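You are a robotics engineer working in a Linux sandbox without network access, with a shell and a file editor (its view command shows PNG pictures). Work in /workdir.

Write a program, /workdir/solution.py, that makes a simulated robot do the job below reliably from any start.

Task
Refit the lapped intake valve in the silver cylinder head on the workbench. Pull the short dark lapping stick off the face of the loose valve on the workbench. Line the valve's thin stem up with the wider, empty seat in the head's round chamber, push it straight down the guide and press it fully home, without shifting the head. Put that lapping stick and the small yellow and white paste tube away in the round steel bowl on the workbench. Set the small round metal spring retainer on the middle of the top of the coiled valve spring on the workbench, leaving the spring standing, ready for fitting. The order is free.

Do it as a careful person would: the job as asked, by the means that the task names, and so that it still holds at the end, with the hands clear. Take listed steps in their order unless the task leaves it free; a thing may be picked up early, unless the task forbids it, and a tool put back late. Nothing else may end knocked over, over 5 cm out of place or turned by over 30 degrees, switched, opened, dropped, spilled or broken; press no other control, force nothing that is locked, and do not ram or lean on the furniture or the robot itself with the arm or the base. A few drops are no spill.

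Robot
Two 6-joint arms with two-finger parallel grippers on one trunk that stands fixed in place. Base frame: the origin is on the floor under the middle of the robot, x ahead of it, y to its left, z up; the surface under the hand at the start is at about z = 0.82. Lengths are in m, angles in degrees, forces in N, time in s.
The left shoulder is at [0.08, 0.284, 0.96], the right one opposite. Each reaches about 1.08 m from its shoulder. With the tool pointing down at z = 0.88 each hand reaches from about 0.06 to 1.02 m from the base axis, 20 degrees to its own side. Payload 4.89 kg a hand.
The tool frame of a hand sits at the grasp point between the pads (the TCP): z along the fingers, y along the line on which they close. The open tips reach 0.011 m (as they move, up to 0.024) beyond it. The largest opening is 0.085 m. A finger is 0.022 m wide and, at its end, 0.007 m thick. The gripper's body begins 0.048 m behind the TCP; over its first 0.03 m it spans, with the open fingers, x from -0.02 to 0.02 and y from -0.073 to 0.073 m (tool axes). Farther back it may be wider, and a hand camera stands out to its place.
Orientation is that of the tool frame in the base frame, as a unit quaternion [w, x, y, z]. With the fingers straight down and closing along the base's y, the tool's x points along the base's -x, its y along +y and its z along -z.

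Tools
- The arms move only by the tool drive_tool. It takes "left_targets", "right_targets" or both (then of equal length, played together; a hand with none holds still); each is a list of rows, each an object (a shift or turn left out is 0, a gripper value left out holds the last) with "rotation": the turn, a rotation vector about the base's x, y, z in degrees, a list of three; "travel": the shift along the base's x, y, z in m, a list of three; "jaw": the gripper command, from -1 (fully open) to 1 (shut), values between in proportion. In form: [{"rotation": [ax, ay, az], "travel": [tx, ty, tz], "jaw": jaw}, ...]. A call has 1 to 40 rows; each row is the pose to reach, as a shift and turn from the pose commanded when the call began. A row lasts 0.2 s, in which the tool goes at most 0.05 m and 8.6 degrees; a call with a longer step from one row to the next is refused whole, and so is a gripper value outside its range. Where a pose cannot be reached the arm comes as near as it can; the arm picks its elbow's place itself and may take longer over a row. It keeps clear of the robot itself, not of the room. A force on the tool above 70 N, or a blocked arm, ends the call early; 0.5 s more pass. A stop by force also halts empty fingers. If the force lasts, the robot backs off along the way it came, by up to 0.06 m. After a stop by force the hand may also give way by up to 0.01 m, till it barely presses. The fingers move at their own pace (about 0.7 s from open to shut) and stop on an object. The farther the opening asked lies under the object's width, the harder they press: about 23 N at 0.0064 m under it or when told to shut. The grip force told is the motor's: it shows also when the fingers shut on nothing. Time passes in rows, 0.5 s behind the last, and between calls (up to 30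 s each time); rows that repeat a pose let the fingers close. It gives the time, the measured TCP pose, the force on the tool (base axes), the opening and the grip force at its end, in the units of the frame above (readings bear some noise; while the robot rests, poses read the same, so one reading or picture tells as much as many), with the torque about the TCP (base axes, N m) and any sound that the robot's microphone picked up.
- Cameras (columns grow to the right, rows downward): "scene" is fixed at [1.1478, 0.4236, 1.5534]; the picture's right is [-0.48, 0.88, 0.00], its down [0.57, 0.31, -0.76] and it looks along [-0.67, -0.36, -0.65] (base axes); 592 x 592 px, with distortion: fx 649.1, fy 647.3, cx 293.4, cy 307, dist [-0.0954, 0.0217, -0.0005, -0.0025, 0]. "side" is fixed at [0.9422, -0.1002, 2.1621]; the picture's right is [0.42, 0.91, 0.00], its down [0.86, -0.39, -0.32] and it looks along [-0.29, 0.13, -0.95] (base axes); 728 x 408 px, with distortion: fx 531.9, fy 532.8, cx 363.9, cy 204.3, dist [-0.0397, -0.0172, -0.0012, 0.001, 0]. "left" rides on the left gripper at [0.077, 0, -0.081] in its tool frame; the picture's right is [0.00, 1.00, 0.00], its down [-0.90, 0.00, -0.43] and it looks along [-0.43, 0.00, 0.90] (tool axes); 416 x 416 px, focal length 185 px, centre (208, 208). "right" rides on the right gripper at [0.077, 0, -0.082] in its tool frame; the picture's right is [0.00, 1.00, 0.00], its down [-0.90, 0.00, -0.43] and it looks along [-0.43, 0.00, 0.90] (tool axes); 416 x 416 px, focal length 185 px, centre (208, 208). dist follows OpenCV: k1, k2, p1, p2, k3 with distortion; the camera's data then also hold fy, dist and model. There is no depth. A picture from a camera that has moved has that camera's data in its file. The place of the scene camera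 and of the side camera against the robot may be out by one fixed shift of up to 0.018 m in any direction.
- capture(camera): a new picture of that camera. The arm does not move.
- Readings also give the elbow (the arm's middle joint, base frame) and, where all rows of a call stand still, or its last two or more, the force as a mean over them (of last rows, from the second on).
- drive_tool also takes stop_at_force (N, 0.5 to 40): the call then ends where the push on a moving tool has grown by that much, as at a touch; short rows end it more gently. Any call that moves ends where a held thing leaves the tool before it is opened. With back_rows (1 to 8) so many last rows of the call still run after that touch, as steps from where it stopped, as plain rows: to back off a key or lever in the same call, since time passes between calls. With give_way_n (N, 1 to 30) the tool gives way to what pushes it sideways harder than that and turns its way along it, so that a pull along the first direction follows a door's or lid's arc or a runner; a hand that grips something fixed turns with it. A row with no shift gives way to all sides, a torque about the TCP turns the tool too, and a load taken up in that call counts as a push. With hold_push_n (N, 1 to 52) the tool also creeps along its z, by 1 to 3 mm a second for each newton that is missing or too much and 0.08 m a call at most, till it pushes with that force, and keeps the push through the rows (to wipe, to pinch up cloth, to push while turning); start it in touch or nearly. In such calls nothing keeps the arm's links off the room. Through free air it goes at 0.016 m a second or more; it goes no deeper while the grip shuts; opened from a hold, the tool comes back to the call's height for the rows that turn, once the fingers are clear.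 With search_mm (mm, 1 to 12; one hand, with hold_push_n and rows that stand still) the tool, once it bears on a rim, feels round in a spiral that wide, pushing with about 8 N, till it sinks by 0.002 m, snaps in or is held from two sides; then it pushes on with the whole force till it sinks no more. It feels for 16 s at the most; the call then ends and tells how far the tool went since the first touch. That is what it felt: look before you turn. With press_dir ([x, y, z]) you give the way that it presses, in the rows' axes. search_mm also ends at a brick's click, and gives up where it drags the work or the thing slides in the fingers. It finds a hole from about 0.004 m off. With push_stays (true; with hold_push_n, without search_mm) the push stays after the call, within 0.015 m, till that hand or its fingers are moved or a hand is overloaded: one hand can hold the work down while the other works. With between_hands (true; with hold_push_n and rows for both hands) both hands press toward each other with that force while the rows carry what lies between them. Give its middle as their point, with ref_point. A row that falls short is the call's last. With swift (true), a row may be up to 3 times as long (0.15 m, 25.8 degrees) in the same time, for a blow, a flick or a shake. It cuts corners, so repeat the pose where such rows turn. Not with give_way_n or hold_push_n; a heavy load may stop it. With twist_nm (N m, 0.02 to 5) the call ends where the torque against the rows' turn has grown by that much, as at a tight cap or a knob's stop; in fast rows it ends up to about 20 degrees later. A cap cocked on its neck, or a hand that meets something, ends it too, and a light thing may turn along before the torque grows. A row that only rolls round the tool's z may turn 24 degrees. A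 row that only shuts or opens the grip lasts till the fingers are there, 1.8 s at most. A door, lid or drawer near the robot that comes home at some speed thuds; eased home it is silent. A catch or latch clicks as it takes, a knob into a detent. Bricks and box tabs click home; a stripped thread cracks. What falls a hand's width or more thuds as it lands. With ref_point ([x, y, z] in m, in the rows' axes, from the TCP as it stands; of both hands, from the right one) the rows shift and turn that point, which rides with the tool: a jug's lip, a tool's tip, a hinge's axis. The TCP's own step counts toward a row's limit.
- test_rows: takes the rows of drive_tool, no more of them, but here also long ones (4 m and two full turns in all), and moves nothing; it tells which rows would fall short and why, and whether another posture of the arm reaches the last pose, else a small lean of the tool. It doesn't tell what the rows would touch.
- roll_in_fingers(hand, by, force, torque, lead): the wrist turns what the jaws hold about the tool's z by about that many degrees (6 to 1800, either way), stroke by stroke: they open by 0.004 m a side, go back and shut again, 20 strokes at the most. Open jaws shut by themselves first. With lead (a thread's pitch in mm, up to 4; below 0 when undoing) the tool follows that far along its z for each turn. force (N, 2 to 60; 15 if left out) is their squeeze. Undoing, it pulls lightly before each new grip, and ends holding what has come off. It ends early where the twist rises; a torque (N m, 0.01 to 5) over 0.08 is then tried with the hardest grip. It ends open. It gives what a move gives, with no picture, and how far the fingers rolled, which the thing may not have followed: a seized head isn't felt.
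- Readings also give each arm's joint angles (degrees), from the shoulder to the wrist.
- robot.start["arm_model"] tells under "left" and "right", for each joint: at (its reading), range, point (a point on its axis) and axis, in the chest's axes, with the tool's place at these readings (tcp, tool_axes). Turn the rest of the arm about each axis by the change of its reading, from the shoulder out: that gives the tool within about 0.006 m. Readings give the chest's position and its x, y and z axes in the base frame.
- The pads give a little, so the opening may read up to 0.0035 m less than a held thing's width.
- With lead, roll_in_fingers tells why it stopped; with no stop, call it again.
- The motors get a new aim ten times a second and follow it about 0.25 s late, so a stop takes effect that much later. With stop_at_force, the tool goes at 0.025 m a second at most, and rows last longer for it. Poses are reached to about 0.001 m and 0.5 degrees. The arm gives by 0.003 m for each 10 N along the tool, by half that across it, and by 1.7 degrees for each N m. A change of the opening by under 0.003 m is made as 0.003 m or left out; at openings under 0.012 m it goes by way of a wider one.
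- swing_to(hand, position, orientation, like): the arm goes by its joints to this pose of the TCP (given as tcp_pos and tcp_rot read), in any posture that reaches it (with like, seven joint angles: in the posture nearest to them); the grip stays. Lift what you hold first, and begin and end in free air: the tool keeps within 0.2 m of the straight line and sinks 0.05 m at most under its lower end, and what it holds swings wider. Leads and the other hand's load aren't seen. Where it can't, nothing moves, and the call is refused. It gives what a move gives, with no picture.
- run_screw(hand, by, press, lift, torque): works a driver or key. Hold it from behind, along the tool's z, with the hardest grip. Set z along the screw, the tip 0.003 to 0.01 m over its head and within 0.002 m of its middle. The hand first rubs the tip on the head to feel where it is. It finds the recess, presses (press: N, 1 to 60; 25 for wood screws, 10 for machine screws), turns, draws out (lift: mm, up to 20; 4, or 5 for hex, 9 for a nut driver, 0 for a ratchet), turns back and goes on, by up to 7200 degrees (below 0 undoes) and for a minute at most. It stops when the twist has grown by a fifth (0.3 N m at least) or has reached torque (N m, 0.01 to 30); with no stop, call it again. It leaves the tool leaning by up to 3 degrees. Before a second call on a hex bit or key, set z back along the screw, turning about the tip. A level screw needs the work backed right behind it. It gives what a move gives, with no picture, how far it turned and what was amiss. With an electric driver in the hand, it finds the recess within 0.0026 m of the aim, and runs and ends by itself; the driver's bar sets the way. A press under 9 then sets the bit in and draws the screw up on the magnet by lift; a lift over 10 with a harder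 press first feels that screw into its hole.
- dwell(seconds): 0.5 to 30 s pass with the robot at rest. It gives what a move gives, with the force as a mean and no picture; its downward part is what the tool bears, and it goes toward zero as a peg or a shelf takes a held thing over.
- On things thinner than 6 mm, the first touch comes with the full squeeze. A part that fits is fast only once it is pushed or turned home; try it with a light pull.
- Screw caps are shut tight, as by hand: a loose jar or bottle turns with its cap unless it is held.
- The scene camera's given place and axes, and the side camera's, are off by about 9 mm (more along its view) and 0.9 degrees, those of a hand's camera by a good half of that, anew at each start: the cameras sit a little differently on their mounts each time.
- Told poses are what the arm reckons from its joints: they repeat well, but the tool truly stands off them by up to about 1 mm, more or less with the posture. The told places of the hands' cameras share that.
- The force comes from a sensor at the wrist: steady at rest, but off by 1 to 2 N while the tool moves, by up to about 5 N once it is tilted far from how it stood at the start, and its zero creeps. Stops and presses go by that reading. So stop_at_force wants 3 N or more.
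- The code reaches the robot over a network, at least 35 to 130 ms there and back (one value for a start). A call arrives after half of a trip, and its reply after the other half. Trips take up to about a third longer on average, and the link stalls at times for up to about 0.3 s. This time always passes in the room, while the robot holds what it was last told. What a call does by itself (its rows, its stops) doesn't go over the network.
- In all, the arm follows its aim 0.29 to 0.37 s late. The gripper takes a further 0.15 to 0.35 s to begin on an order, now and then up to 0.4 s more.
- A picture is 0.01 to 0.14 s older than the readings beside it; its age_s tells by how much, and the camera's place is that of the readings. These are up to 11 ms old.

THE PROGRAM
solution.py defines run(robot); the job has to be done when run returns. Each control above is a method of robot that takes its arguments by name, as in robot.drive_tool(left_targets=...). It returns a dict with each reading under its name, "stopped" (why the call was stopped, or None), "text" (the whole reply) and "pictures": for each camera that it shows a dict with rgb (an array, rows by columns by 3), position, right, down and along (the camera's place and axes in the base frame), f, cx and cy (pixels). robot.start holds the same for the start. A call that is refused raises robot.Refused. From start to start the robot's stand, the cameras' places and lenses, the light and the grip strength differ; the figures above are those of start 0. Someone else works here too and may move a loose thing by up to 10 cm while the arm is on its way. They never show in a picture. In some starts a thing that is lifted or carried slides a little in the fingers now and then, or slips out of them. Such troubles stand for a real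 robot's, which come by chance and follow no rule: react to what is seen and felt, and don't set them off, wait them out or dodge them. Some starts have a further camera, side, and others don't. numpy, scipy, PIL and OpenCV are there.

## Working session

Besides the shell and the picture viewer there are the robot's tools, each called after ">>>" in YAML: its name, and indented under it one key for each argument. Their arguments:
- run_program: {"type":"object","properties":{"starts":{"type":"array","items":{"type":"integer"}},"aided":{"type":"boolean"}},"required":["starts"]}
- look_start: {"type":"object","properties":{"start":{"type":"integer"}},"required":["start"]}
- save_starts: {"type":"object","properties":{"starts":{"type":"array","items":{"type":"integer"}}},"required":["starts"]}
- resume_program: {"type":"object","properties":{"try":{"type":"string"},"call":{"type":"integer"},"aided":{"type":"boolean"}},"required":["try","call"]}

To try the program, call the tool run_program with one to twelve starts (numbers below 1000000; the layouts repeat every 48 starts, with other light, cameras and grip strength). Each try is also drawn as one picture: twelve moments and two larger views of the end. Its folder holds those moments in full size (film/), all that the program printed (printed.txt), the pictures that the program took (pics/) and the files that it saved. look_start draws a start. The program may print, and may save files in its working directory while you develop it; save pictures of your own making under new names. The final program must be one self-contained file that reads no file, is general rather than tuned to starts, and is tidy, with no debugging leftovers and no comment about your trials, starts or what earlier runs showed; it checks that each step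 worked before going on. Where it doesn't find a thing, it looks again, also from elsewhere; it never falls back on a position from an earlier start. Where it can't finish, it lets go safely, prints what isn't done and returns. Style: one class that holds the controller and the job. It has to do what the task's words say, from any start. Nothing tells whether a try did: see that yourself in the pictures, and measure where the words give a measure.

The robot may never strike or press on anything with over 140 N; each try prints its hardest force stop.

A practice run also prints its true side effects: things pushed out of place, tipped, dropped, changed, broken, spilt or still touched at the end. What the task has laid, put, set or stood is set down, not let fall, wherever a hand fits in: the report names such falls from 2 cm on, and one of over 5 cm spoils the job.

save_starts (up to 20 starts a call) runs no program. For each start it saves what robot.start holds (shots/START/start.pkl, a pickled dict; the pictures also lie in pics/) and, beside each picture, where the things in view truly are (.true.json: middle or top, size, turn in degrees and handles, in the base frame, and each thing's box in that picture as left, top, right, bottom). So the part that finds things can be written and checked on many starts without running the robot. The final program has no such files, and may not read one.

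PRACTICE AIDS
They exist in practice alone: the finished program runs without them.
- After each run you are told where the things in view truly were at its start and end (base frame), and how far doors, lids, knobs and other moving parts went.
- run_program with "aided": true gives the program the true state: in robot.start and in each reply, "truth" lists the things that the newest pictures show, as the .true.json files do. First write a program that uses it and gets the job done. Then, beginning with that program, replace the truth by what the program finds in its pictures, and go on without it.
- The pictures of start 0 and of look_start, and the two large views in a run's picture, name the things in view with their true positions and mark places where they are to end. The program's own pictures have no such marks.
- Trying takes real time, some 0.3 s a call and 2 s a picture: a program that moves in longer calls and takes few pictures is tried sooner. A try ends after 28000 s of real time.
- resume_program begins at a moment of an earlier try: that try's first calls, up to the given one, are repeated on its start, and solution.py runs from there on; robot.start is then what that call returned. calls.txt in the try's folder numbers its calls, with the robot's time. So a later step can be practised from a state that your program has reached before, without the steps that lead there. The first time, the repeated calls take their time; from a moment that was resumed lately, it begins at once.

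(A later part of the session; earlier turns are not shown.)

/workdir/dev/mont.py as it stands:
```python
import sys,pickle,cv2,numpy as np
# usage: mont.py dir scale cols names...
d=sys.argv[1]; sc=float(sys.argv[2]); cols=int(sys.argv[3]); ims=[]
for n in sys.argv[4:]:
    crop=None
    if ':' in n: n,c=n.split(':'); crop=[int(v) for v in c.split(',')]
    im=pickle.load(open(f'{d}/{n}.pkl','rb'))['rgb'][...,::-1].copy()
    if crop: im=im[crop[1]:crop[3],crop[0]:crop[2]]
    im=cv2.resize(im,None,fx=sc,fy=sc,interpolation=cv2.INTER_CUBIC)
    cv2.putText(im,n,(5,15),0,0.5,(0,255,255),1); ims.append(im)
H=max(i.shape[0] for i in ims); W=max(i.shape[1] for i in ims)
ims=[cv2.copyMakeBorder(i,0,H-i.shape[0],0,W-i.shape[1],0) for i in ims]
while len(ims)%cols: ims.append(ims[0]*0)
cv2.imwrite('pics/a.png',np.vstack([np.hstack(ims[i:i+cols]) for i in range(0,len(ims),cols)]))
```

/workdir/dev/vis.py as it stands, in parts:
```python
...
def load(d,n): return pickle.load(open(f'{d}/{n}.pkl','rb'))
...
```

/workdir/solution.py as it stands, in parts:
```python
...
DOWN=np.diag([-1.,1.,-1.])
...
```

View /workdir/pics/a.png

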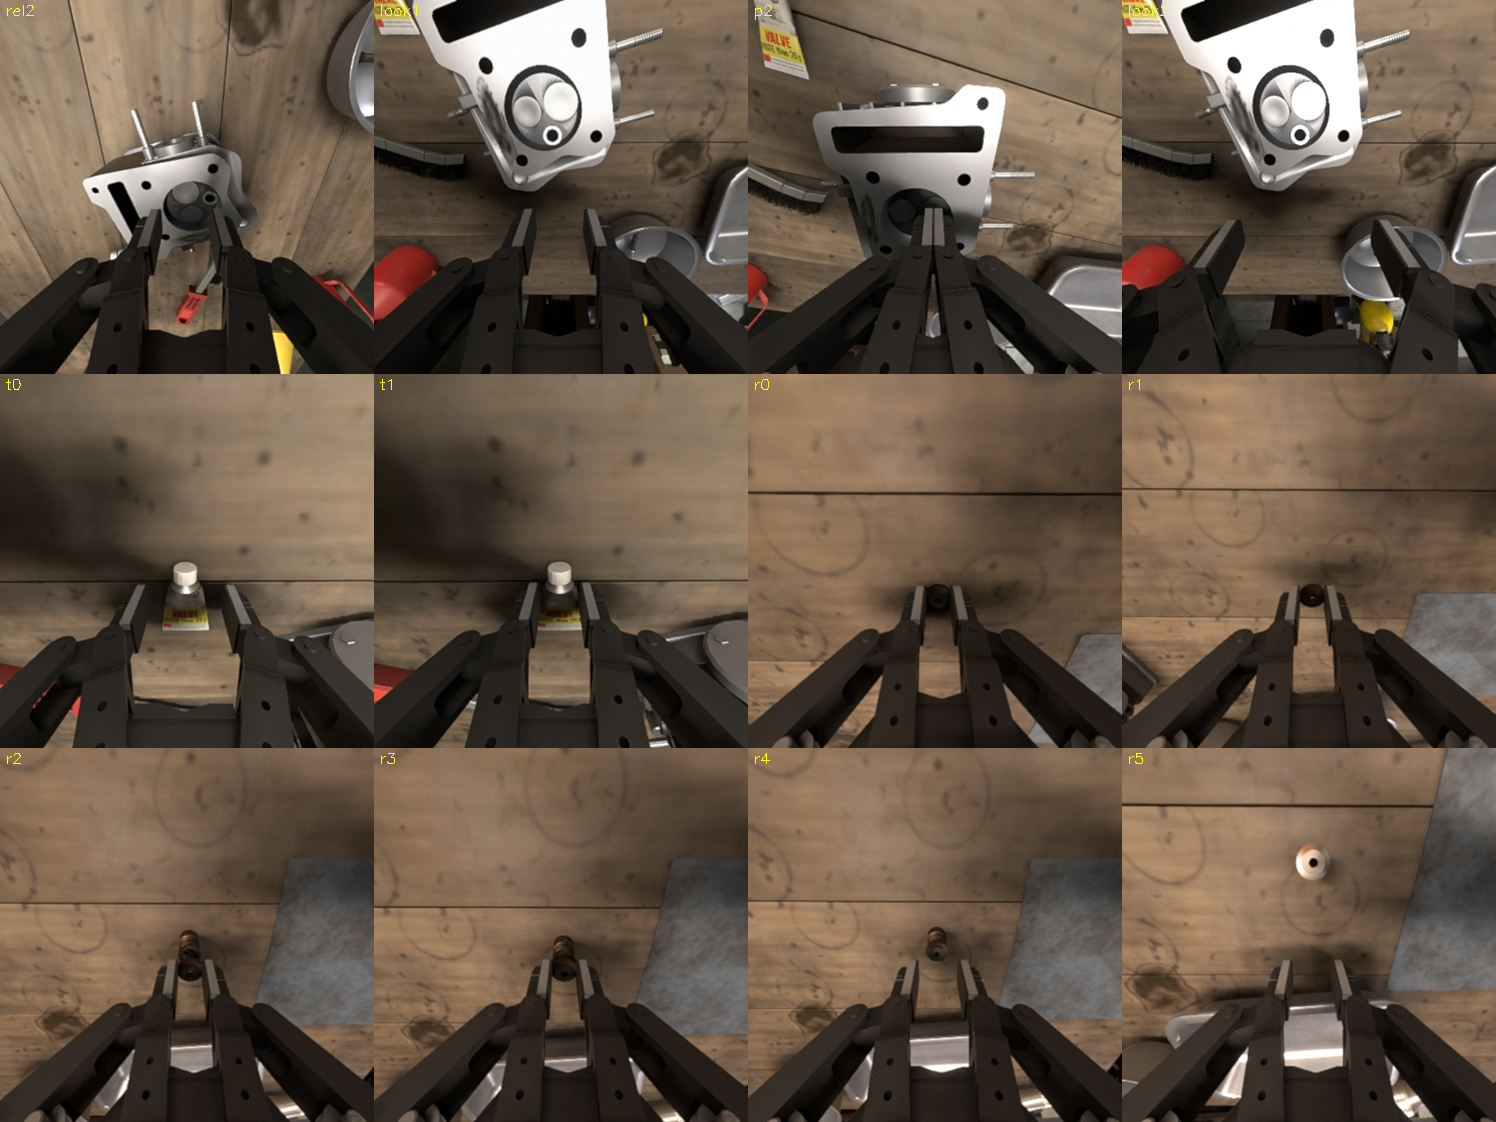

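```bash
cd /workdir; python3 -c "
import pickle,cv2,numpy as np,os
ss=sorted(int(x) for x in os.listdir('shots'))
st=[]
for s in ss:
    d=pickle.load(open(f'shots/{s}/start.pkl','rb'))
    for h in('left','right'):
        im=d['pictures'][h]['rgb'][:230].astype(float)
        med=np.median(im.reshape(-1,3),0); g=im.mean(2)
        noise=np.median(np.abs(cv2.Laplacian(g,cv2.CV_64F)))
        st.append((s,h,med.mean(),(med[0]-med[2])/med.sum(),(med[1]-med[2])/med.sum(),noise))
A=np.array([x[2:] for x in st]); print(A.min(0),np.median(A,0),A.max(0))
pick=[]
for k in range(4):
    o=np.argsort(A[:,k]); pick+= [o[0],o[1],o[-1],o[-2]]
ims=[]
for i in pick:
    s,h=st[i][:2]; d=pickle.load(open(f'shots/{s}/start.pkl','rb')); im=d['pictures'][h]['rgb'][:300,:,::-1].copy(); cv2.putText(im,f'{s}{h}',(5,15),0,.5,(0,255,255)); ims.append(im)
cv2.imwrite('pics/a.png',np.vstack([np.hstack(ims[i:i+4]) for i in range(0,16,4)]))
"
```

```text
[8.26666667e+01 4.79041916e-02 3.57142857e-02 2.00000000e+00] [1.02333333e+02 1.07898841e-01 5.58140876e-02 3.83333333e+00] [1.70666667e+02 1.61392405e-01 8.57142857e-02 6.66666667e+00]
```

View /workdir/pics/a.png

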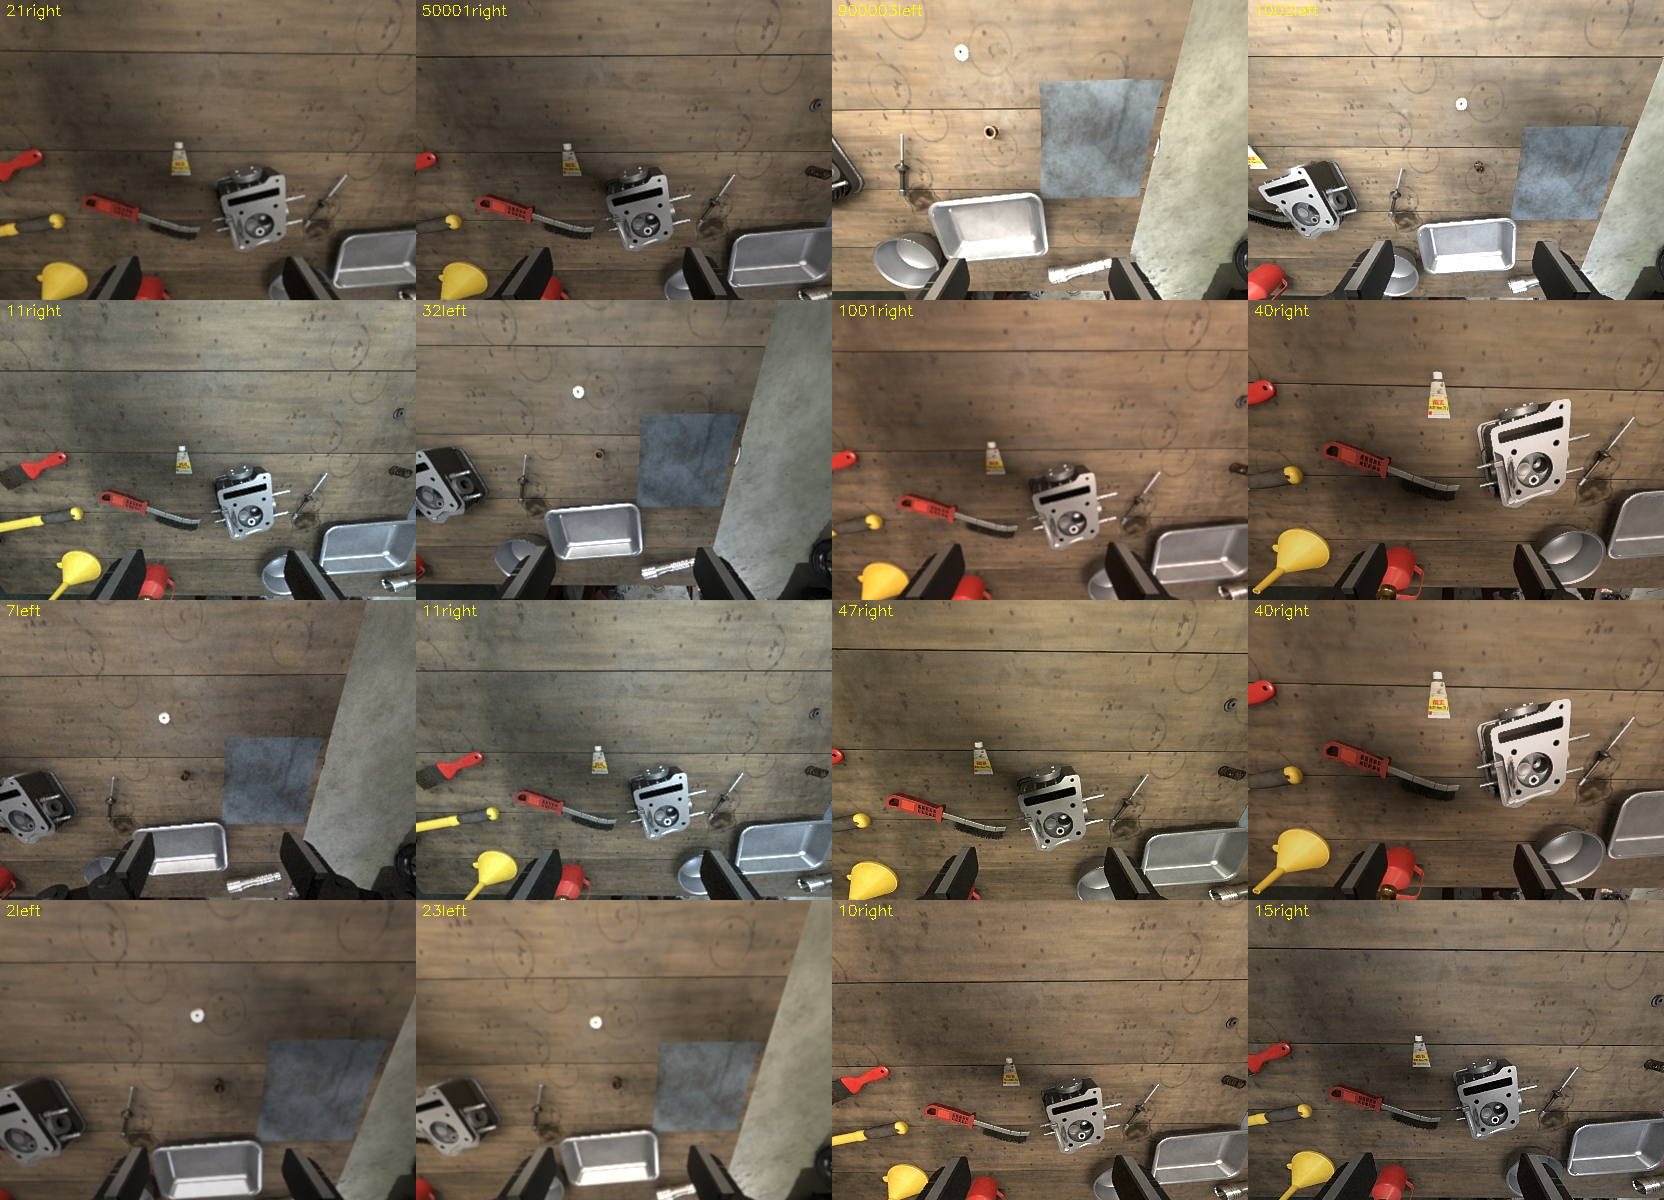

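```bash
cd /workdir; cat > dev/motion.py <<'E'
import numpy as np, cv2, pickle
from scipy.spatial.transform import Rotation
UP=np.array([0.,0,1]); DOWN=np.diag([-1.,1.,-1.]); JOINTS=(0,1,3,4,5,6)
SIDE={'left':1,'right':-1}
def unit(v): v=np.asarray(v,float); return v/np.linalg.norm(v)
def turn(v): return cv2.Rodrigues(np.asarray(v,float))[0]
def rotvec(R): return Rotation.from_matrix(R).as_rotvec()
def frame(z,x):
    z=unit(z); x=unit(x-z*(x@z)); return np.array([x,np.cross(z,x),z]).T
def upright(yaw,lean=(0,0,0)): return turn(lean)@turn(UP*yaw)@DOWN
def lean_and_yaw(R):
    ax=np.cross(-UP,R[:,2]); s=np.linalg.norm(ax)
    lean=ax/max(s,1e-9)*np.arctan2(s,-R[2,2]); F=turn(-lean)@R@DOWN
    return lean,np.arctan2(F[1,0],F[0,0])
def reach(w): return 0.024-0.057+np.sqrt(0.057**2-(w/2-0.005)**2)
class Base:
    def __init__(s,robot):
        s.robot=robot; s.state=robot.start; s.arms=robot.start['arm_model']; s.chest=np.array(robot.start['chest position'])
        s.T={t['name']:t for t in robot.start.get('truth',[])}; s.n=0
    def call(s,name,**k):
        r=getattr(s.robot,name)(**k)
        if 't' in r: s.state=r
        ex=[l for l in r['text'].split('\n') if not l.startswith(('t:','left_','right_','chest','taken','left joints','right joints'))]
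        if ex: print('   TEXT',s.state['t'],[e[:170] for e in ex])
        return r
    def pose(s,h):
        w,x,y,z=s.state[h+'_tcp_rot']; return np.array(s.state[h+'_tcp_pos']),Rotation.from_quat([x,y,z,w]).as_matrix()
    def solve(s,h,p,R,q):
        m=s.arms[h]; q=np.array(q,float)
        for _ in range(12):
            A,o,ax,pt=np.eye(3),s.chest.copy(),[],[]
            for i in JOINTS:
                a,c=np.array(m['axis'][i]),np.array(m['point'][i]); ax.append(A@a); pt.append(A@c+o)
                T=turn(a*np.radians(q[i]-m['at'][i])); o=o+A@(c-T@c); A=A@T
            tcp=A@m['tcp']+o; e=np.r_[p-tcp,0.3*rotvec(R@np.array(m['tool_axes'])@A.T)]
            if np.linalg.norm(e)<5e-4:
                lim=np.array(m['range'])[list(JOINTS)]+np.array([[3,-3],[3,-3],[14,-3],[3,-3],[3,-3],[2,-2]]); v=q[list(JOINTS)]
                return q if ((v>lim[:,0])&(v<lim[:,1])).all() else None
            J=np.r_[np.cross(ax,tcp-np.array(pt)).T,0.3*np.array(ax).T]
            q[list(JOINTS)]+=np.degrees(np.clip(np.linalg.solve(J.T@J+1e-5*np.eye(6),J.T@e),-.4,.4))
        return None
    def path(s,h,p,R,step=0.04):
        p0,R0=s.pose(h); l0,y0=lean_and_yaw(R0); l1,y1=lean_and_yaw(R)
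        d=(y1-y0+np.pi)%(2*np.pi)-np.pi
        for sw in (d,d-np.copysign(2*np.pi,d)):
            n=int(max(np.linalg.norm(p-p0)/step,np.hypot(sw,np.linalg.norm(l1-l0))/np.radians(7)))+1
            poses=[(p0+(p-p0)*t,upright(y0+sw*t,l0+(l1-l0)*t)) for t in np.arange(1,n+1)/n]
            q=s.state[h+'_joint angles']
            for a in poses:
                q=s.solve(h,*a,q)
                if q is None: break
            else: return poses
    def move(s,h,p=None,R=None,w=None,step=0.04,**k):
        p0,R0=s.pose(h); p=p0 if p is None else np.array(p,float); R=R0 if R is None else R
        poses=s.path(h,p,R,step)
        if poses is None: raise RuntimeError(f'{h} cannot reach {p}')
        for i in range(0,len(poses),22):
            rows=[{'travel':(a-p0).tolist(),'rotation':np.degrees(rotvec(B@R0.T)).tolist()} for a,B in poses[i:i+22]]
            if w is not None:
                for r in rows: r['jaw']=float(np.clip(1-2*w/0.085,-1,1))
            r=s.call('drive_tool',**{h+'_targets':rows},**k)
            if r['stopped']: break
            p0,R0=poses[i:i+22][-1]
        p1,R1=s.pose(h)
        print(f"t={r['t']} {h} {p1} e {((p1-p)*1000).round(1)} F {r[h+'_wrist_force']} w {r[h+'_width']} g {r[h+'_grasp_force']} {'STOP' if r['stopped'] else ''}")
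        return r
    def shift(s,h,d,**k): return s.move(h,s.pose(h)[0]+d,**k)
    def jaw(s,h,w):
        r=s.call('drive_tool',**{h+'_targets':[{'jaw':float(np.clip(1-2*w/0.085,-1,1))}]})
        print(f"t={r['t']} {h} jaw {w} -> {r[h+'_width']} g {r[h+'_grasp_force']} F {r[h+'_wrist_force']}"); return r[h+'_width']
    def snap(s,cam,name):
        r=s.call('capture',camera=cam); pic=dict(r['pictures'][cam])
        pic['state']={k:v for k,v in s.state.items() if k not in('pictures','arm_model','truth')}
        for t in r.get('truth',[]):
            o=s.T.get(t['name'])
            if o and 'centre' in t and np.abs(np.array(o['centre'])-t['centre']).max()>0.0015: print('   MOVED',t['name'],o['centre'],'->',t['centre'],o.get('yaw'),t.get('yaw'),o.get('tilt'),t.get('tilt'))
            s.T[t['name']]=t
        pic['truth']=dict(s.T); pic['seen']=[t['name'] for t in r.get('truth',[])]; pic['cam']=cam
        pickle.dump(pic,open(f'{name}.pkl','wb')); print('   snap',name); return pic
E
cat > dev/e5.py <<'E'
class J(Base):
    def c(s,n): t=s.T[n]; return np.array(t.get('centre',t.get('top')))
    def travel(s,h,p,R,z=0.955,**k):
        p=np.array(p,float); p0=s.pose(h)[0]
        if p0[2]<z-0.005: s.move(h,[*p0[:2],z])
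        if p[2]<z-0.005: s.move(h,[*p[:2],z],R,**k); s.move(h,p,R,stop_at_force=None) if 0 else s.move(h,p,R)
        else: s.move(h,p,R,**k)
    def nadir(s,h,name,yaw,z,tag,w=None):
        R=upright(yaw)
        for i in range(3):
            c=s.c(name); s.travel(h,[*(c[:2]-R[:2,0]*0.077),z],R,w=w); s.snap(h,tag+('' if i==0 else str(i)))
            if np.linalg.norm(c-s.c(name))<0.003: break
    def park(s,h): s.travel(h,[0.42,0.38*SIDE[h],1.08],upright(0))
    def lean(s,h,ps,yaw):
        out=unit([*(ps[0][:2]-[0.06,0.42*SIDE[h]]),0])
        for a in range(0,40,5):
            R=upright(yaw,np.cross(-UP,out)*np.radians(a))
            if all(s.path(h,p,R) for p in ps): return R
    def bowl(s,name,off,tag):
        h='right'; b=s.c('steel wash bowl')
        s.travel(h,[b[0]-0.09,b[1]-0.03,0.98],upright(0.3)); s.snap(h,tag+'_look'); b=s.c('steel wash bowl')
        p=np.array([b[0]-0.005,b[1]+off,0.93]); R=s.lean(h,[p],0); s.move(h,p,R); s.snap(h,tag+'_over')
        s.move(h,p-UP*0.065); s.move(h,p-UP*0.095,stop_at_force=3,step=0.004)
        s.jaw(h,s.state[h+'_width']+0.012); s.move(h,p); s.move(h,[b[0]-0.09,b[1]-0.03,0.98],upright(0.3)); s.snap(h,tag+'_after')
    def run(s):
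        for h in SIDE:
            y=0.25*SIDE[h]; rad=np.radians
            for i,(p,R) in enumerate([([0.48,y,1.05],upright(0)),([0.45,y,0.98],upright(rad(100))),([0.45,y,0.98],upright(0)),([0.45,y,0.98],upright(rad(-100))),
                        ([0.43,y,0.98],upright(0,[0,rad(28),0])),([0.45,y-0.07*SIDE[h],0.98],upright(0,[-rad(30)*SIDE[h],0,0])),([0.76,0.17*SIDE[h],1.03],upright(0))]):
                s.move(h,p,R); s.snap(h,f'cal_{h}_{i}')
            s.park(h)
        # tube
        h='right'; n='valve paste tube'
        a=unit((s.c('tube cap')-s.c(n))*[1,1,0]); yaw=np.arctan2(-a[1],-a[0])
        s.nadir(h,n,0,0.92,'tube_top',w=0.055)
        for i in range(3):
            c=s.c(n); a=unit((s.c('tube cap')-c)*[1,1,0]); R=frame(-UP,a); g=c+a*0.006
            s.move(h,[*g[:2],0.885],R); s.snap(h,f'tube_hover{i}')
            if np.linalg.norm(c-s.c(n))<0.003: break
        s.move(h,[*g[:2],0.846],R,stop_at_force=5); s.jaw(h,0); s.shift(h,UP*0.04); s.snap(h,'tube_held')
        s.bowl(n,-0.013,'bowl_t'); s.park(h)
        # valve
        h='left'; n='intake valve'
        s.nadir(h,n,0,0.955,'valve_top',w=0.03)
        for i in range(3):
            v=s.c(n); a=unit(s.c('lapping stick')-v); face=v+a*0.034; g=face-a*0.028; R=frame(np.cross(np.cross(a,-UP),a),-a)
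            s.move(h,g-R[:,2]*0.06,R); s.snap(h,f'valve_hover{i}')
            if np.linalg.norm(v-s.c(n))<0.003: break
        s.move(h,g-R[:,2]*0.014,R,stop_at_force=5); s.snap(h,'valve_at'); s.jaw(h,0); s.shift(h,UP*0.07); s.snap(h,'valve_held')
        M=np.array([0.44,0.0,0.93]); a=np.array([1.,0,0]); RA=frame([0,-1,-1],-a); RB=frame([0,1,-1],-a)
        s.move('left',M-a*0.028-RA[:,2]*0.014,RA); s.snap('left','vee_l')
        s.move('right',M+a*0.04-RB[:,2]*0.10,RB,w=0.03); s.snap('right','vee_far')
        s.move('right',M+a*0.04-RB[:,2]*0.05,RB); s.snap('right','vee_near')
        g=s.c('lapping stick')+a*0.004
        s.move('right',g-RB[:,2]*0.016,RB,step=0.015); s.jaw('right',0); s.shift('right',a*0.025,step=0.005); s.snap('right','pulled')
        s.shift('right',-RB[:,2]*0.05); s.snap('right','pulled2')
        s.bowl('lapping stick',0.02,'bowl_s')
        s.move('right',[0.5,-0.12,1.03],upright(0))
        a=unit([0,-1,1.]); RA=frame([0,-1,-1],-a); RB=frame(-a,-RA[:,2])
        s.move('left',M-a*0.028-RA[:,2]*0.014,RA); s.snap('left','roll_l')
        s.move('right',M+a*0.06-[0.06,0,0],RB,w=0.04); s.snap('right','face_side')
        s.move('right',M+a*0.06,RB); s.snap('right','face_on')
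        face=s.c(n)+a*0.034
        s.move('right',face+a*0.0175,RB,step=0.015); s.jaw('right',0); s.jaw('left',0.03); s.shift('left',-RA[:,2]*0.04+[0,0,0]); s.jaw('left',0.085)
        for k in (0,180,90):
            if k==180: s.move('right',None,RB@turn(-UP*np.radians(90)))
            s.move('right',None,RB@turn(-UP*np.radians(k))); s.snap('left',f'stem_{k}'); s.snap('right',f'stem_own_{k}')
        s.park('left')
        G=s.c('intake valve guide'); R=upright(0)
        s.move('right',[0.46,-0.02,1.01],R); s.snap('right','carry0')
        s.move('right',[G[0]+0.077,G[1],1.01],R); s.snap('right','head_top'); G=s.c('intake valve guide')
        s.move('right',[G[0],G[1],1.005],R); s.snap('right','head_hover')
        off=s.c(n)-s.pose('right')[0]; print('off',off)
        s.move('right',np.array([G[0],G[1],0.877+0.034+0.004])-off,R)
        s.move('right',[*s.pose('right')[0][:2],0.93],R,stop_at_force=10,step=0.004); s.shift('right',UP*0.001)
        s.jaw('right',0.034); s.shift('right',UP*0.02); s.move('right',[G[0],G[1],0.95],upright(np.radians(15)),w=0); s.snap('right','press0')
        s.move('right',[G[0],G[1],0.915],stop_at_force=18,step=0.003); s.shift('right',UP*0.035)
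        s.move('right',[G[0]+0.077,G[1],0.96],R); s.snap('right','head_done'); s.park('right')
        h='left'; n='spring retainer'; R=upright(0)
        s.nadir(h,'valve spring',0,0.91,'spring_top0',w=0.034)
        s.nadir(h,n,0,0.90,'ret_top',w=0.034)
        for i in range(3):
            c=s.c(n); s.move(h,[*c[:2],0.875],R); s.snap(h,f'ret_hover{i}')
            if np.linalg.norm(c-s.c(n))<0.003: break
        s.move(h,[*c[:2],0.85],R); s.move(h,[*c[:2],0.84],R,stop_at_force=3,step=0.001); s.shift(h,UP*0.001); s.jaw(h,0); s.shift(h,UP*0.06); s.snap(h,'ret_held')
        c=s.c('valve spring'); s.move(h,[c[0]+0.077,c[1],0.905],R); s.snap(h,'spring_top'); c=s.c('valve spring')
        s.move(h,[c[0],c[1],0.905],R); s.snap(h,'spring_hover'); c=s.c('valve spring')
        s.move(h,[c[0],c[1],0.886],R); s.move(h,[c[0],c[1],0.876],R,stop_at_force=3,step=0.001); s.shift(h,UP*0.001); s.jaw(h,0.03); s.shift(h,UP*0.025)
        s.move(h,[c[0]+0.077,c[1],0.905],R); s.snap(h,'spring_done'); s.park(h); s.snap('scene','end')
def run(robot):
    try: J(robot).run()
    except Exception as e:
        import traceback; print(traceback.format_exc())
E
cat dev/motion.py dev/e5.py > solution.py
```

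```text
(no output)
```

>>> run_program:
  starts: [1]
  aided: true

```text
start 1: the program ran to its end; ended at 119 s after 89 calls; force stops 0; side effects: bench intake valve on the floor; picture: runs/008_start1/film.png
truly, at the start (base frame, m): intake valve middle [0.585, 0.0, 0.835], turned -136.0 degrees; intake valve guide top [0.624, -0.158, 0.834], turned 15.0 degrees; lapping stick middle [0.648, -0.024, 0.829], turned -136.0 degrees; steel wash bowl middle [0.83, -0.04, 0.85], turned -90.0 degrees; valve paste tube middle [0.529, -0.32, 0.829], turned 10.0 degrees; spring retainer middle [0.43, 0.14, 0.823], turned -90.0 degrees; valve spring middle [0.55, 0.18, 0.838], turned -90.0 degrees; exhaust valve middle [0.63, -0.183, 0.867], turned 15.0 degrees; cylinder head middle [0.615, -0.169, 0.865], turned 15.0 degrees; steel valve tray middle [0.75, 0.16, 0.842], turned -84.0 degrees; tube cap middle [0.499, -0.32, 0.83], turned 10.0 degrees; cotton rag middle [0.578, 0.376, 0.821], its own corners [[0.47, 0.483, 0.822], [0.471, 0.267, 0.822], [0.689, 0.268, 0.821], [0.685, 0.488, 0.822]], 98% lying open; wire brush middle [0.658, -0.409, 0.828], turned -110.0 degrees
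truly, at the end (base frame, m): intake valve middle [0.238, 0.376, 0.008], turned 18.0 degrees; intake valve guide top [0.624, -0.158, 0.834], turned 15.0 degrees; lapping stick middle [0.82, -0.025, 0.833], turned -89.0 degrees; steel wash bowl middle [0.829, -0.044, 0.85], turned -89.0 degrees; valve paste tube middle [0.831, -0.056, 0.833], turned 11.0 degrees; spring retainer middle [0.43, 0.14, 0.823], turned -90.0 degrees; valve spring middle [0.55, 0.18, 0.838], turned -90.0 degrees; cylinder head middle [0.615, -0.169, 0.865], turned 15.0 degrees; exhaust valve middle [0.63, -0.183, 0.867], turned 15.0 degrees; steel valve tray middle [0.75, 0.16, 0.842], turned -84.0 degrees; tube cap middle [0.801, -0.056, 0.834], turned 11.0 degrees; cotton rag middle [0.578, 0.376, 0.821], its own corners [[0.47, 0.483, 0.822], [0.471, 0.267, 0.822], [0.689, 0.268, 0.821], [0.685, 0.488, 0.822]], 98% lying open
 0.7387 -0.0739  0.9809] e [-0.3  0.1  0.9] F [0.1, -0.3, -0.3] w 0.0076 g 26.1 
   MOVED lapping stick [0.499, -0.037, 0.963] -> [0.734, -0.075, 0.963] -90.0 -73.0 90 89
   snap bowl_s_look
t=102.7 right [ 0.824  -0.0248  0.9304] e [ 0.  -0.8  0.4] F [0.0, -0.2, -0.7] w 0.0076 g 25.6 
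   MOVED lapping stick [0.734, -0.075, 0.963] -> [0.82, -0.025, 0.913] -73.0 -90.0 89 89
   snap bowl_s_over
t=104.8 right [ 0.8239 -0.0238  0.8647] e [-0.1  0.2 -0.3] F [-0.1, -0.8, -1.1] w 0.0076 g 25.9 
   TEXT 106.4 ["stopped in row 5 (right hand): the force on the tool changed by as much as was asked; the commanded pose now lies on the row's line, as far along as the tool got"]
t=106.4 right [ 0.8238 -0.0229  0.8545] e [-0.2  1.1 19.5] F [0.8, -1.0, -0.4] w 0.0076 g 25.8 STOP
t=107.7 right jaw 0.0196 -> 0.0195 g 0.1 F [0.6, -0.9, -0.3]
t=108.8 right [ 0.8242 -0.0246  0.9297] e [ 0.2 -0.6 -0.3] F [0.0, -1.0, -0.7] w 0.0195 g 0.0 
t=110.1 right [ 0.7383 -0.0747  0.9799] e [-0.7 -0.7 -0.1] F [-0.7, -0.9, -0.6] w 0.0195 g 0.0 
   MOVED lapping stick [0.82, -0.025, 0.913] -> [0.82, -0.025, 0.833] -90.0 -89.0 89 95
   snap bowl_s_after
t=112.3 right [ 0.5    -0.1191  1.0304] e [0.  0.9 0.4] F [-0.3, -0.1, -0.3] w 0.0195 g 0.1 
   TEXT 113.9 ['heard: thud', 'stopped in row 5 (left hand): the held thing left the tool; the commanded pose is now the measured one']
t=113.9 left [0.4225 0.0171 0.9325] e [-17.5 -12.6  12.4] F [1.0, 0.8, 0.9] w 0.0 g 20.4 STOP
   MOVED intake valve [0.406, -0.001, 0.93] -> [0.247, -0.019, 0.828] -91.0 -41.0 91 81
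   snap roll_l
   TEXT 117.8 ['heard: thud, thud, thud']
t=117.8 right [ 0.3799 -0.0426  0.9724] e [-0.1 -0.2 -0. ] F [0.9, 1.2, -0.5] w 0.0403 g 0.1 
   MOVED intake valve [0.247, -0.019, 0.828] -> [0.238, 0.376, 0.008] -41.0 18.0 81 81
   snap face_side
t=119.1 right [ 0.4405 -0.0425  0.9723] e [ 0.5 -0.1 -0.1] F [0.7, 1.4, -0.7] w 0.0403 g 0.0 
   snap face_on
Traceback (most recent call last):
  File "solution.py", line 170, in run
    try: J(robot).run()
         ~~~~~~~~~~~~^^
  File "solution.py", line 143, in run
    s.move('right',face+a*0.0175,RB,step=0.015); s.jaw('right',0); s.jaw('left',0.03); s.shift('left',-RA[:,2]*0.04+[0,0,0]); s.jaw('left',0.085)
    ~~~~~~^^^^^^^^^^^^^^^^^^^^^^^^^^^^^^^^^^^^^
  File "solution.py", line 56, in move
    if poses is None: raise RuntimeError(f'{h} cannot reach {p}')
                      ^^^^^^^^^^^^^^^^^^^^^^^^^^^^^^^^^^^^^^^^^^^
RuntimeError: right cannot reach [0.238    0.339584 0.044416]
```

```bash
cd /workdir; grep -v '   snap' runs/008*/printed.txt | cut -c1-150 | sed 's/ g [0-9.]*//' | awk 'NR>16' | head -150
```

```text
t=51.0 right [ 0.6065 -0.32    0.9547] e [ 0.5  0.  -0.3] F [0.0, -0.9, -0.7] w 0.0551 
t=51.9 right [ 0.6057 -0.3204  0.9208] e [-0.3 -0.4  0.8] F [0.9, -0.7, -0.2] w 0.0551 
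t=53.3 right [ 0.5228 -0.3197  0.8848] e [-0.2  0.3 -0.2] F [0.5, -0.8, -0.6] w 0.0551 
t=55.6 right [ 0.523  -0.3199  0.8459] e [ 0.   0.1 -0.1] F [0.0, -0.5, 0.0] w 0.0551 
t=57.8 right jaw 0 -> 0.03 F [-0.1, -0.4, 0.1]
t=58.9 right [ 0.5235 -0.3202  0.8857] e [ 0.5 -0.2 -0.3] F [0.2, -0.2, -0.8] w 0.03 
   MOVED valve paste tube [0.529, -0.32, 0.829] -> [0.529, -0.32, 0.869] 10.0 -6.0 87 88
   MOVED tube cap [0.499, -0.32, 0.83] -> [0.5, -0.32, 0.87] 10.0 -6.0 87 88
t=60.0 right [ 0.5232 -0.3204  0.955 ] e [-0.3 -0.2  0. ] F [0.2, -0.5, -1.1] w 0.03 
t=62.7 right [ 0.74   -0.0699  0.9801] e [0.  0.1 0.1] F [0.3, -0.6, -0.9] w 0.03 
   MOVED valve paste tube [0.529, -0.32, 0.869] -> [0.746, -0.068, 0.963] -6.0 14.0 88 88
   MOVED tube cap [0.5, -0.32, 0.87] -> [0.717, -0.077, 0.964] -6.0 14.0 88 88
t=64.1 right [ 0.8248 -0.053   0.9301] e [-0.2  0.   0.1] F [0.4, -0.9, -0.5] w 0.03 
   MOVED valve paste tube [0.746, -0.068, 0.963] -> [0.831, -0.053, 0.912] 14.0 -20.0 88 88
   MOVED tube cap [0.717, -0.077, 0.964] -> [0.801, -0.053, 0.913] 14.0 -21.0 88 88
t=65.4 right [ 0.8258 -0.0529  0.865 ] e [0.8 0.1 0. ] F [0.4, -0.7, -0.6] w 0.03 
   TEXT 67.2 ["stopped in row 6 (right hand): the force on the tool changed by as much as was asked; the commanded pose now lies on the row's line, as
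t=67.2 right [ 0.8254 -0.0528  0.8498] e [ 0.4  0.2 14.8] F [-0.2, -0.5, 1.4] w 0.03 STOP
t=68.5 right jaw 0.041999999999999996 -> 0.0422 F [0.4, -0.2, 0.2]
t=69.8 right [ 0.8242 -0.053   0.93  ] e [-0.8  0.   0. ] F [0.5, -0.4, -0.8] w 0.0429 
t=71.1 right [ 0.7402 -0.0701  0.9803] e [ 0.2 -0.1  0.3] F [0.2, -1.1, -1.0] w 0.0422 
   MOVED steel wash bowl [0.83, -0.04, 0.85] -> [0.829, -0.044, 0.85] -90.0 -89.0 0 0
   MOVED valve paste tube [0.831, -0.053, 0.912] -> [0.831, -0.056, 0.833] -20.0 11.0 88 87
   MOVED tube cap [0.801, -0.053, 0.913] -> [0.801, -0.056, 0.834] -21.0 11.0 88 87
t=74.5 right [ 0.4201 -0.3801  1.0796] e [ 0.1 -0.1 -0.4] F [0.4, -0.1, -0.5] w 0.0422 
t=78.5 left [0.6624 0.001  0.9557] e [0.4 1.  0.7] F [-0.2, 1.0, 0.1] w 0.03 
t=81.0 left [ 0.5952 -0.0046  0.893 ] e [-0.4 -0.6 -1.2] F [-0.2, 1.1, 0.2] w 0.03 
t=83.6 left [ 0.5915 -0.0025  0.8485] e [-0.2  0.1  0.1] F [-0.6, 0.3, -0.5] w 0.03 
t=85.2 left jaw 0 -> 0.005 F [-0.5, 0.2, -0.5]
t=86.2 left [ 0.5912 -0.0024  0.9189] e [-0.3  0.1  0.4] F [-0.7, 1.0, -1.1] w 0.005 
   MOVED intake valve [0.585, 0.0, 0.835] -> [0.585, 0.0, 0.906] -136.0 -137.0 95 95
   MOVED lapping stick [0.648, -0.024, 0.829] -> [0.647, -0.024, 0.899] -136.0 -137.0 95 95
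t=88.7 left [0.4122 0.01   0.94  ] e [0.2 0.1 0.1] F [1.3, 0.0, 0.5] w 0.005 
   MOVED intake valve [0.585, 0.0, 0.906] -> [0.407, 0.0, 0.93] -137.0 -90.0 95 90
   MOVED lapping stick [0.647, -0.024, 0.899] -> [0.474, 0.001, 0.931] -137.0 -90.0 95 90
t=91.3 right [ 0.48   -0.0704  1.0013] e [0.  0.3 0.6] F [1.2, 1.3, 0.4] w 0.0297 
   MOVED lapping stick [0.474, 0.001, 0.931] -> [0.474, -0.001, 0.929] -90.0 -92.0 90 91
t=92.5 right [ 0.4796 -0.0356  0.965 ] e [-0.4 -0.2 -0.4] F [0.9, 1.0, -1.0] w 0.0297 
t=93.8 right [ 0.4785 -0.0138  0.9401] e [ 0.5 -0.5 -0.2] F [1.3, 1.5, -0.4] w 0.0297 
t=95.3 right jaw 0 -> 0.0079 F [0.7, 3.1, 0.8]
   TEXT 97.0 ['heard: pop']
t=97.0 right [ 0.5036 -0.0134  0.9403] e [0.2 0.1 0. ] F [0.9, 1.9, -0.6] w 0.0076 
   MOVED lapping stick [0.474, -0.002, 0.929] -> [0.499, -0.002, 0.929] -92.0 -90.0 91 90
t=98.3 right [ 0.5039 -0.0492  0.975 ] e [ 0.3 -0.4 -0.7] F [0.9, 1.5, -0.7] w 0.0076 
   MOVED lapping stick [0.499, -0.002, 0.929] -> [0.499, -0.037, 0.963] -90.0 -90.0 90 90
t=100.5 right [ 0.7387 -0.0739  0.9809] e [-0.3  0.1  0.9] F [0.1, -0.3, -0.3] w 0.0076 
   MOVED lapping stick [0.499, -0.037, 0.963] -> [0.734, -0.075, 0.963] -90.0 -73.0 90 89
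t=102.7 right [ 0.824  -0.0248  0.9304] e [ 0.  -0.8  0.4] F [0.0, -0.2, -0.7] w 0.0076 
   MOVED lapping stick [0.734, -0.075, 0.963] -> [0.82, -0.025, 0.913] -73.0 -90.0 89 89
t=104.8 right [ 0.8239 -0.0238  0.8647] e [-0.1  0.2 -0.3] F [-0.1, -0.8, -1.1] w 0.0076 
   TEXT 106.4 ["stopped in row 5 (right hand): the force on the tool changed by as much as was asked; the commanded pose now lies on the row's line, a
t=106.4 right [ 0.8238 -0.0229  0.8545] e [-0.2  1.1 19.5] F [0.8, -1.0, -0.4] w 0.0076 STOP
t=107.7 right jaw 0.0196 -> 0.0195 F [0.6, -0.9, -0.3]
t=108.8 right [ 0.8242 -0.0246  0.9297] e [ 0.2 -0.6 -0.3] F [0.0, -1.0, -0.7] w 0.0195 
t=110.1 right [ 0.7383 -0.0747  0.9799] e [-0.7 -0.7 -0.1] F [-0.7, -0.9, -0.6] w 0.0195 
   MOVED lapping stick [0.82, -0.025, 0.913] -> [0.82, -0.025, 0.833] -90.0 -89.0 89 95
t=112.3 right [ 0.5    -0.1191  1.0304] e [0.  0.9 0.4] F [-0.3, -0.1, -0.3] w 0.0195 
   TEXT 113.9 ['heard: thud', 'stopped in row 5 (left hand): the held thing left the tool; the commanded pose is now the measured one']
t=113.9 left [0.4225 0.0171 0.9325] e [-17.5 -12.6  12.4] F [1.0, 0.8, 0.9] w 0.0 STOP
   MOVED intake valve [0.406, -0.001, 0.93] -> [0.247, -0.019, 0.828] -91.0 -41.0 91 81
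   TEXT 117.8 ['heard: thud, thud, thud']
t=117.8 right [ 0.3799 -0.0426  0.9724] e [-0.1 -0.2 -0. ] F [0.9, 1.2, -0.5] w 0.0403 
   MOVED intake valve [0.247, -0.019, 0.828] -> [0.238, 0.376, 0.008] -41.0 18.0 81 81
t=119.1 right [ 0.4405 -0.0425  0.9723] e [ 0.5 -0.1 -0.1] F [0.7, 1.4, -0.7] w 0.0403 
Traceback (most recent call last):
  File "solution.py", line 170, in run
    try: J(robot).run()
         ~~~~~~~~~~~~^^
  File "solution.py", line 143, in run
    s.move('right',face+a*0.0175,RB,step=0.015); s.jaw('right',0); s.jaw('left',0.03); s.shift('left',-RA[:,2]*0.04+[0,0,0]); s.jaw('left',0.085)
    ~~~~~~^^^^^^^^^^^^^^^^^^^^^^^^^^^^^^^^^^^^^
  File "solution.py", line 56, in move
    if poses is None: raise RuntimeError(f'{h} cannot reach {p}')
                      ^^^^^^^^^^^^^^^^^^^^^^^^^^^^^^^^^^^^^^^^^^^
RuntimeError: right cannot reach [0.238    0.339584 0.044416]
```

```bash
cd /workdir; python3 dev/mont.py runs/008_start1 0.9 4 valve_at valve_held vee_l vee_far vee_near pulled pulled2 roll_l bowl_t_over bowl_t_after bowl_s_over bowl_s_after; grep -n 'MOVED intake' runs/008_start1/printed.txt; python3 - <<'E'
import pickle
for n in 'valve_held vee_l vee_far vee_near pulled pulled2 bowl_s_look bowl_s_after roll_l'.split():
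    p=pickle.load(open(f'/workdir/runs/008_start1/{n}.pkl','rb')); t=p['truth']['intake valve']
    print(n,p['state']['t'],'intake valve' in p['seen'],t['centre'],t['yaw'],t['tilt'],p['state']['left_width'],p['state']['left_grasp_force'],p['state']['left_tcp_pos'])
E
```

```text
70:   MOVED intake valve [0.585, 0.0, 0.835] -> [0.585, 0.0, 0.906] -136.0 -137.0 95 95
74:   MOVED intake valve [0.585, 0.0, 0.906] -> [0.407, 0.0, 0.93] -137.0 -90.0 95 90
108:   MOVED intake valve [0.406, -0.001, 0.93] -> [0.247, -0.019, 0.828] -91.0 -41.0 91 81
112:   MOVED intake valve [0.247, -0.019, 0.828] -> [0.238, 0.376, 0.008] -41.0 18.0 81 81
valve_held 86.2 True [0.585, 0.0, 0.906] -137.0 95 0.005 22.6 [0.5912, -0.0024, 0.9189]
vee_l 88.7 True [0.407, 0.0, 0.93] -90.0 90 0.005 22.7 [0.4122, 0.01, 0.94]
vee_far 91.3 True [0.407, 0.0, 0.93] -92.0 91 0.005 23.0 [0.4126, 0.01, 0.9399]
vee_near 92.5 True [0.407, 0.0, 0.93] -92.0 91 0.005 23.3 [0.4125, 0.0098, 0.9398]
pulled 97.0 True [0.407, 0.0, 0.93] -91.0 91 0.005 22.6 [0.4123, 0.0095, 0.94]
pulled2 98.3 True [0.407, 0.0, 0.93] -91.0 91 0.005 22.3 [0.4124, 0.0096, 0.9399]
bowl_s_look 100.5 True [0.407, 0.0, 0.93] -91.0 91 0.005 23.0 [0.4123, 0.0095, 0.9397]
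bowl_s_after 110.1 True [0.406, -0.001, 0.93] -91.0 91 0.005 22.9 [0.4121, 0.009, 0.9396]
roll_l 113.9 True [0.247, -0.019, 0.828] -41.0 81 0.0 20.4 [0.4225, 0.0171, 0.9325]
```

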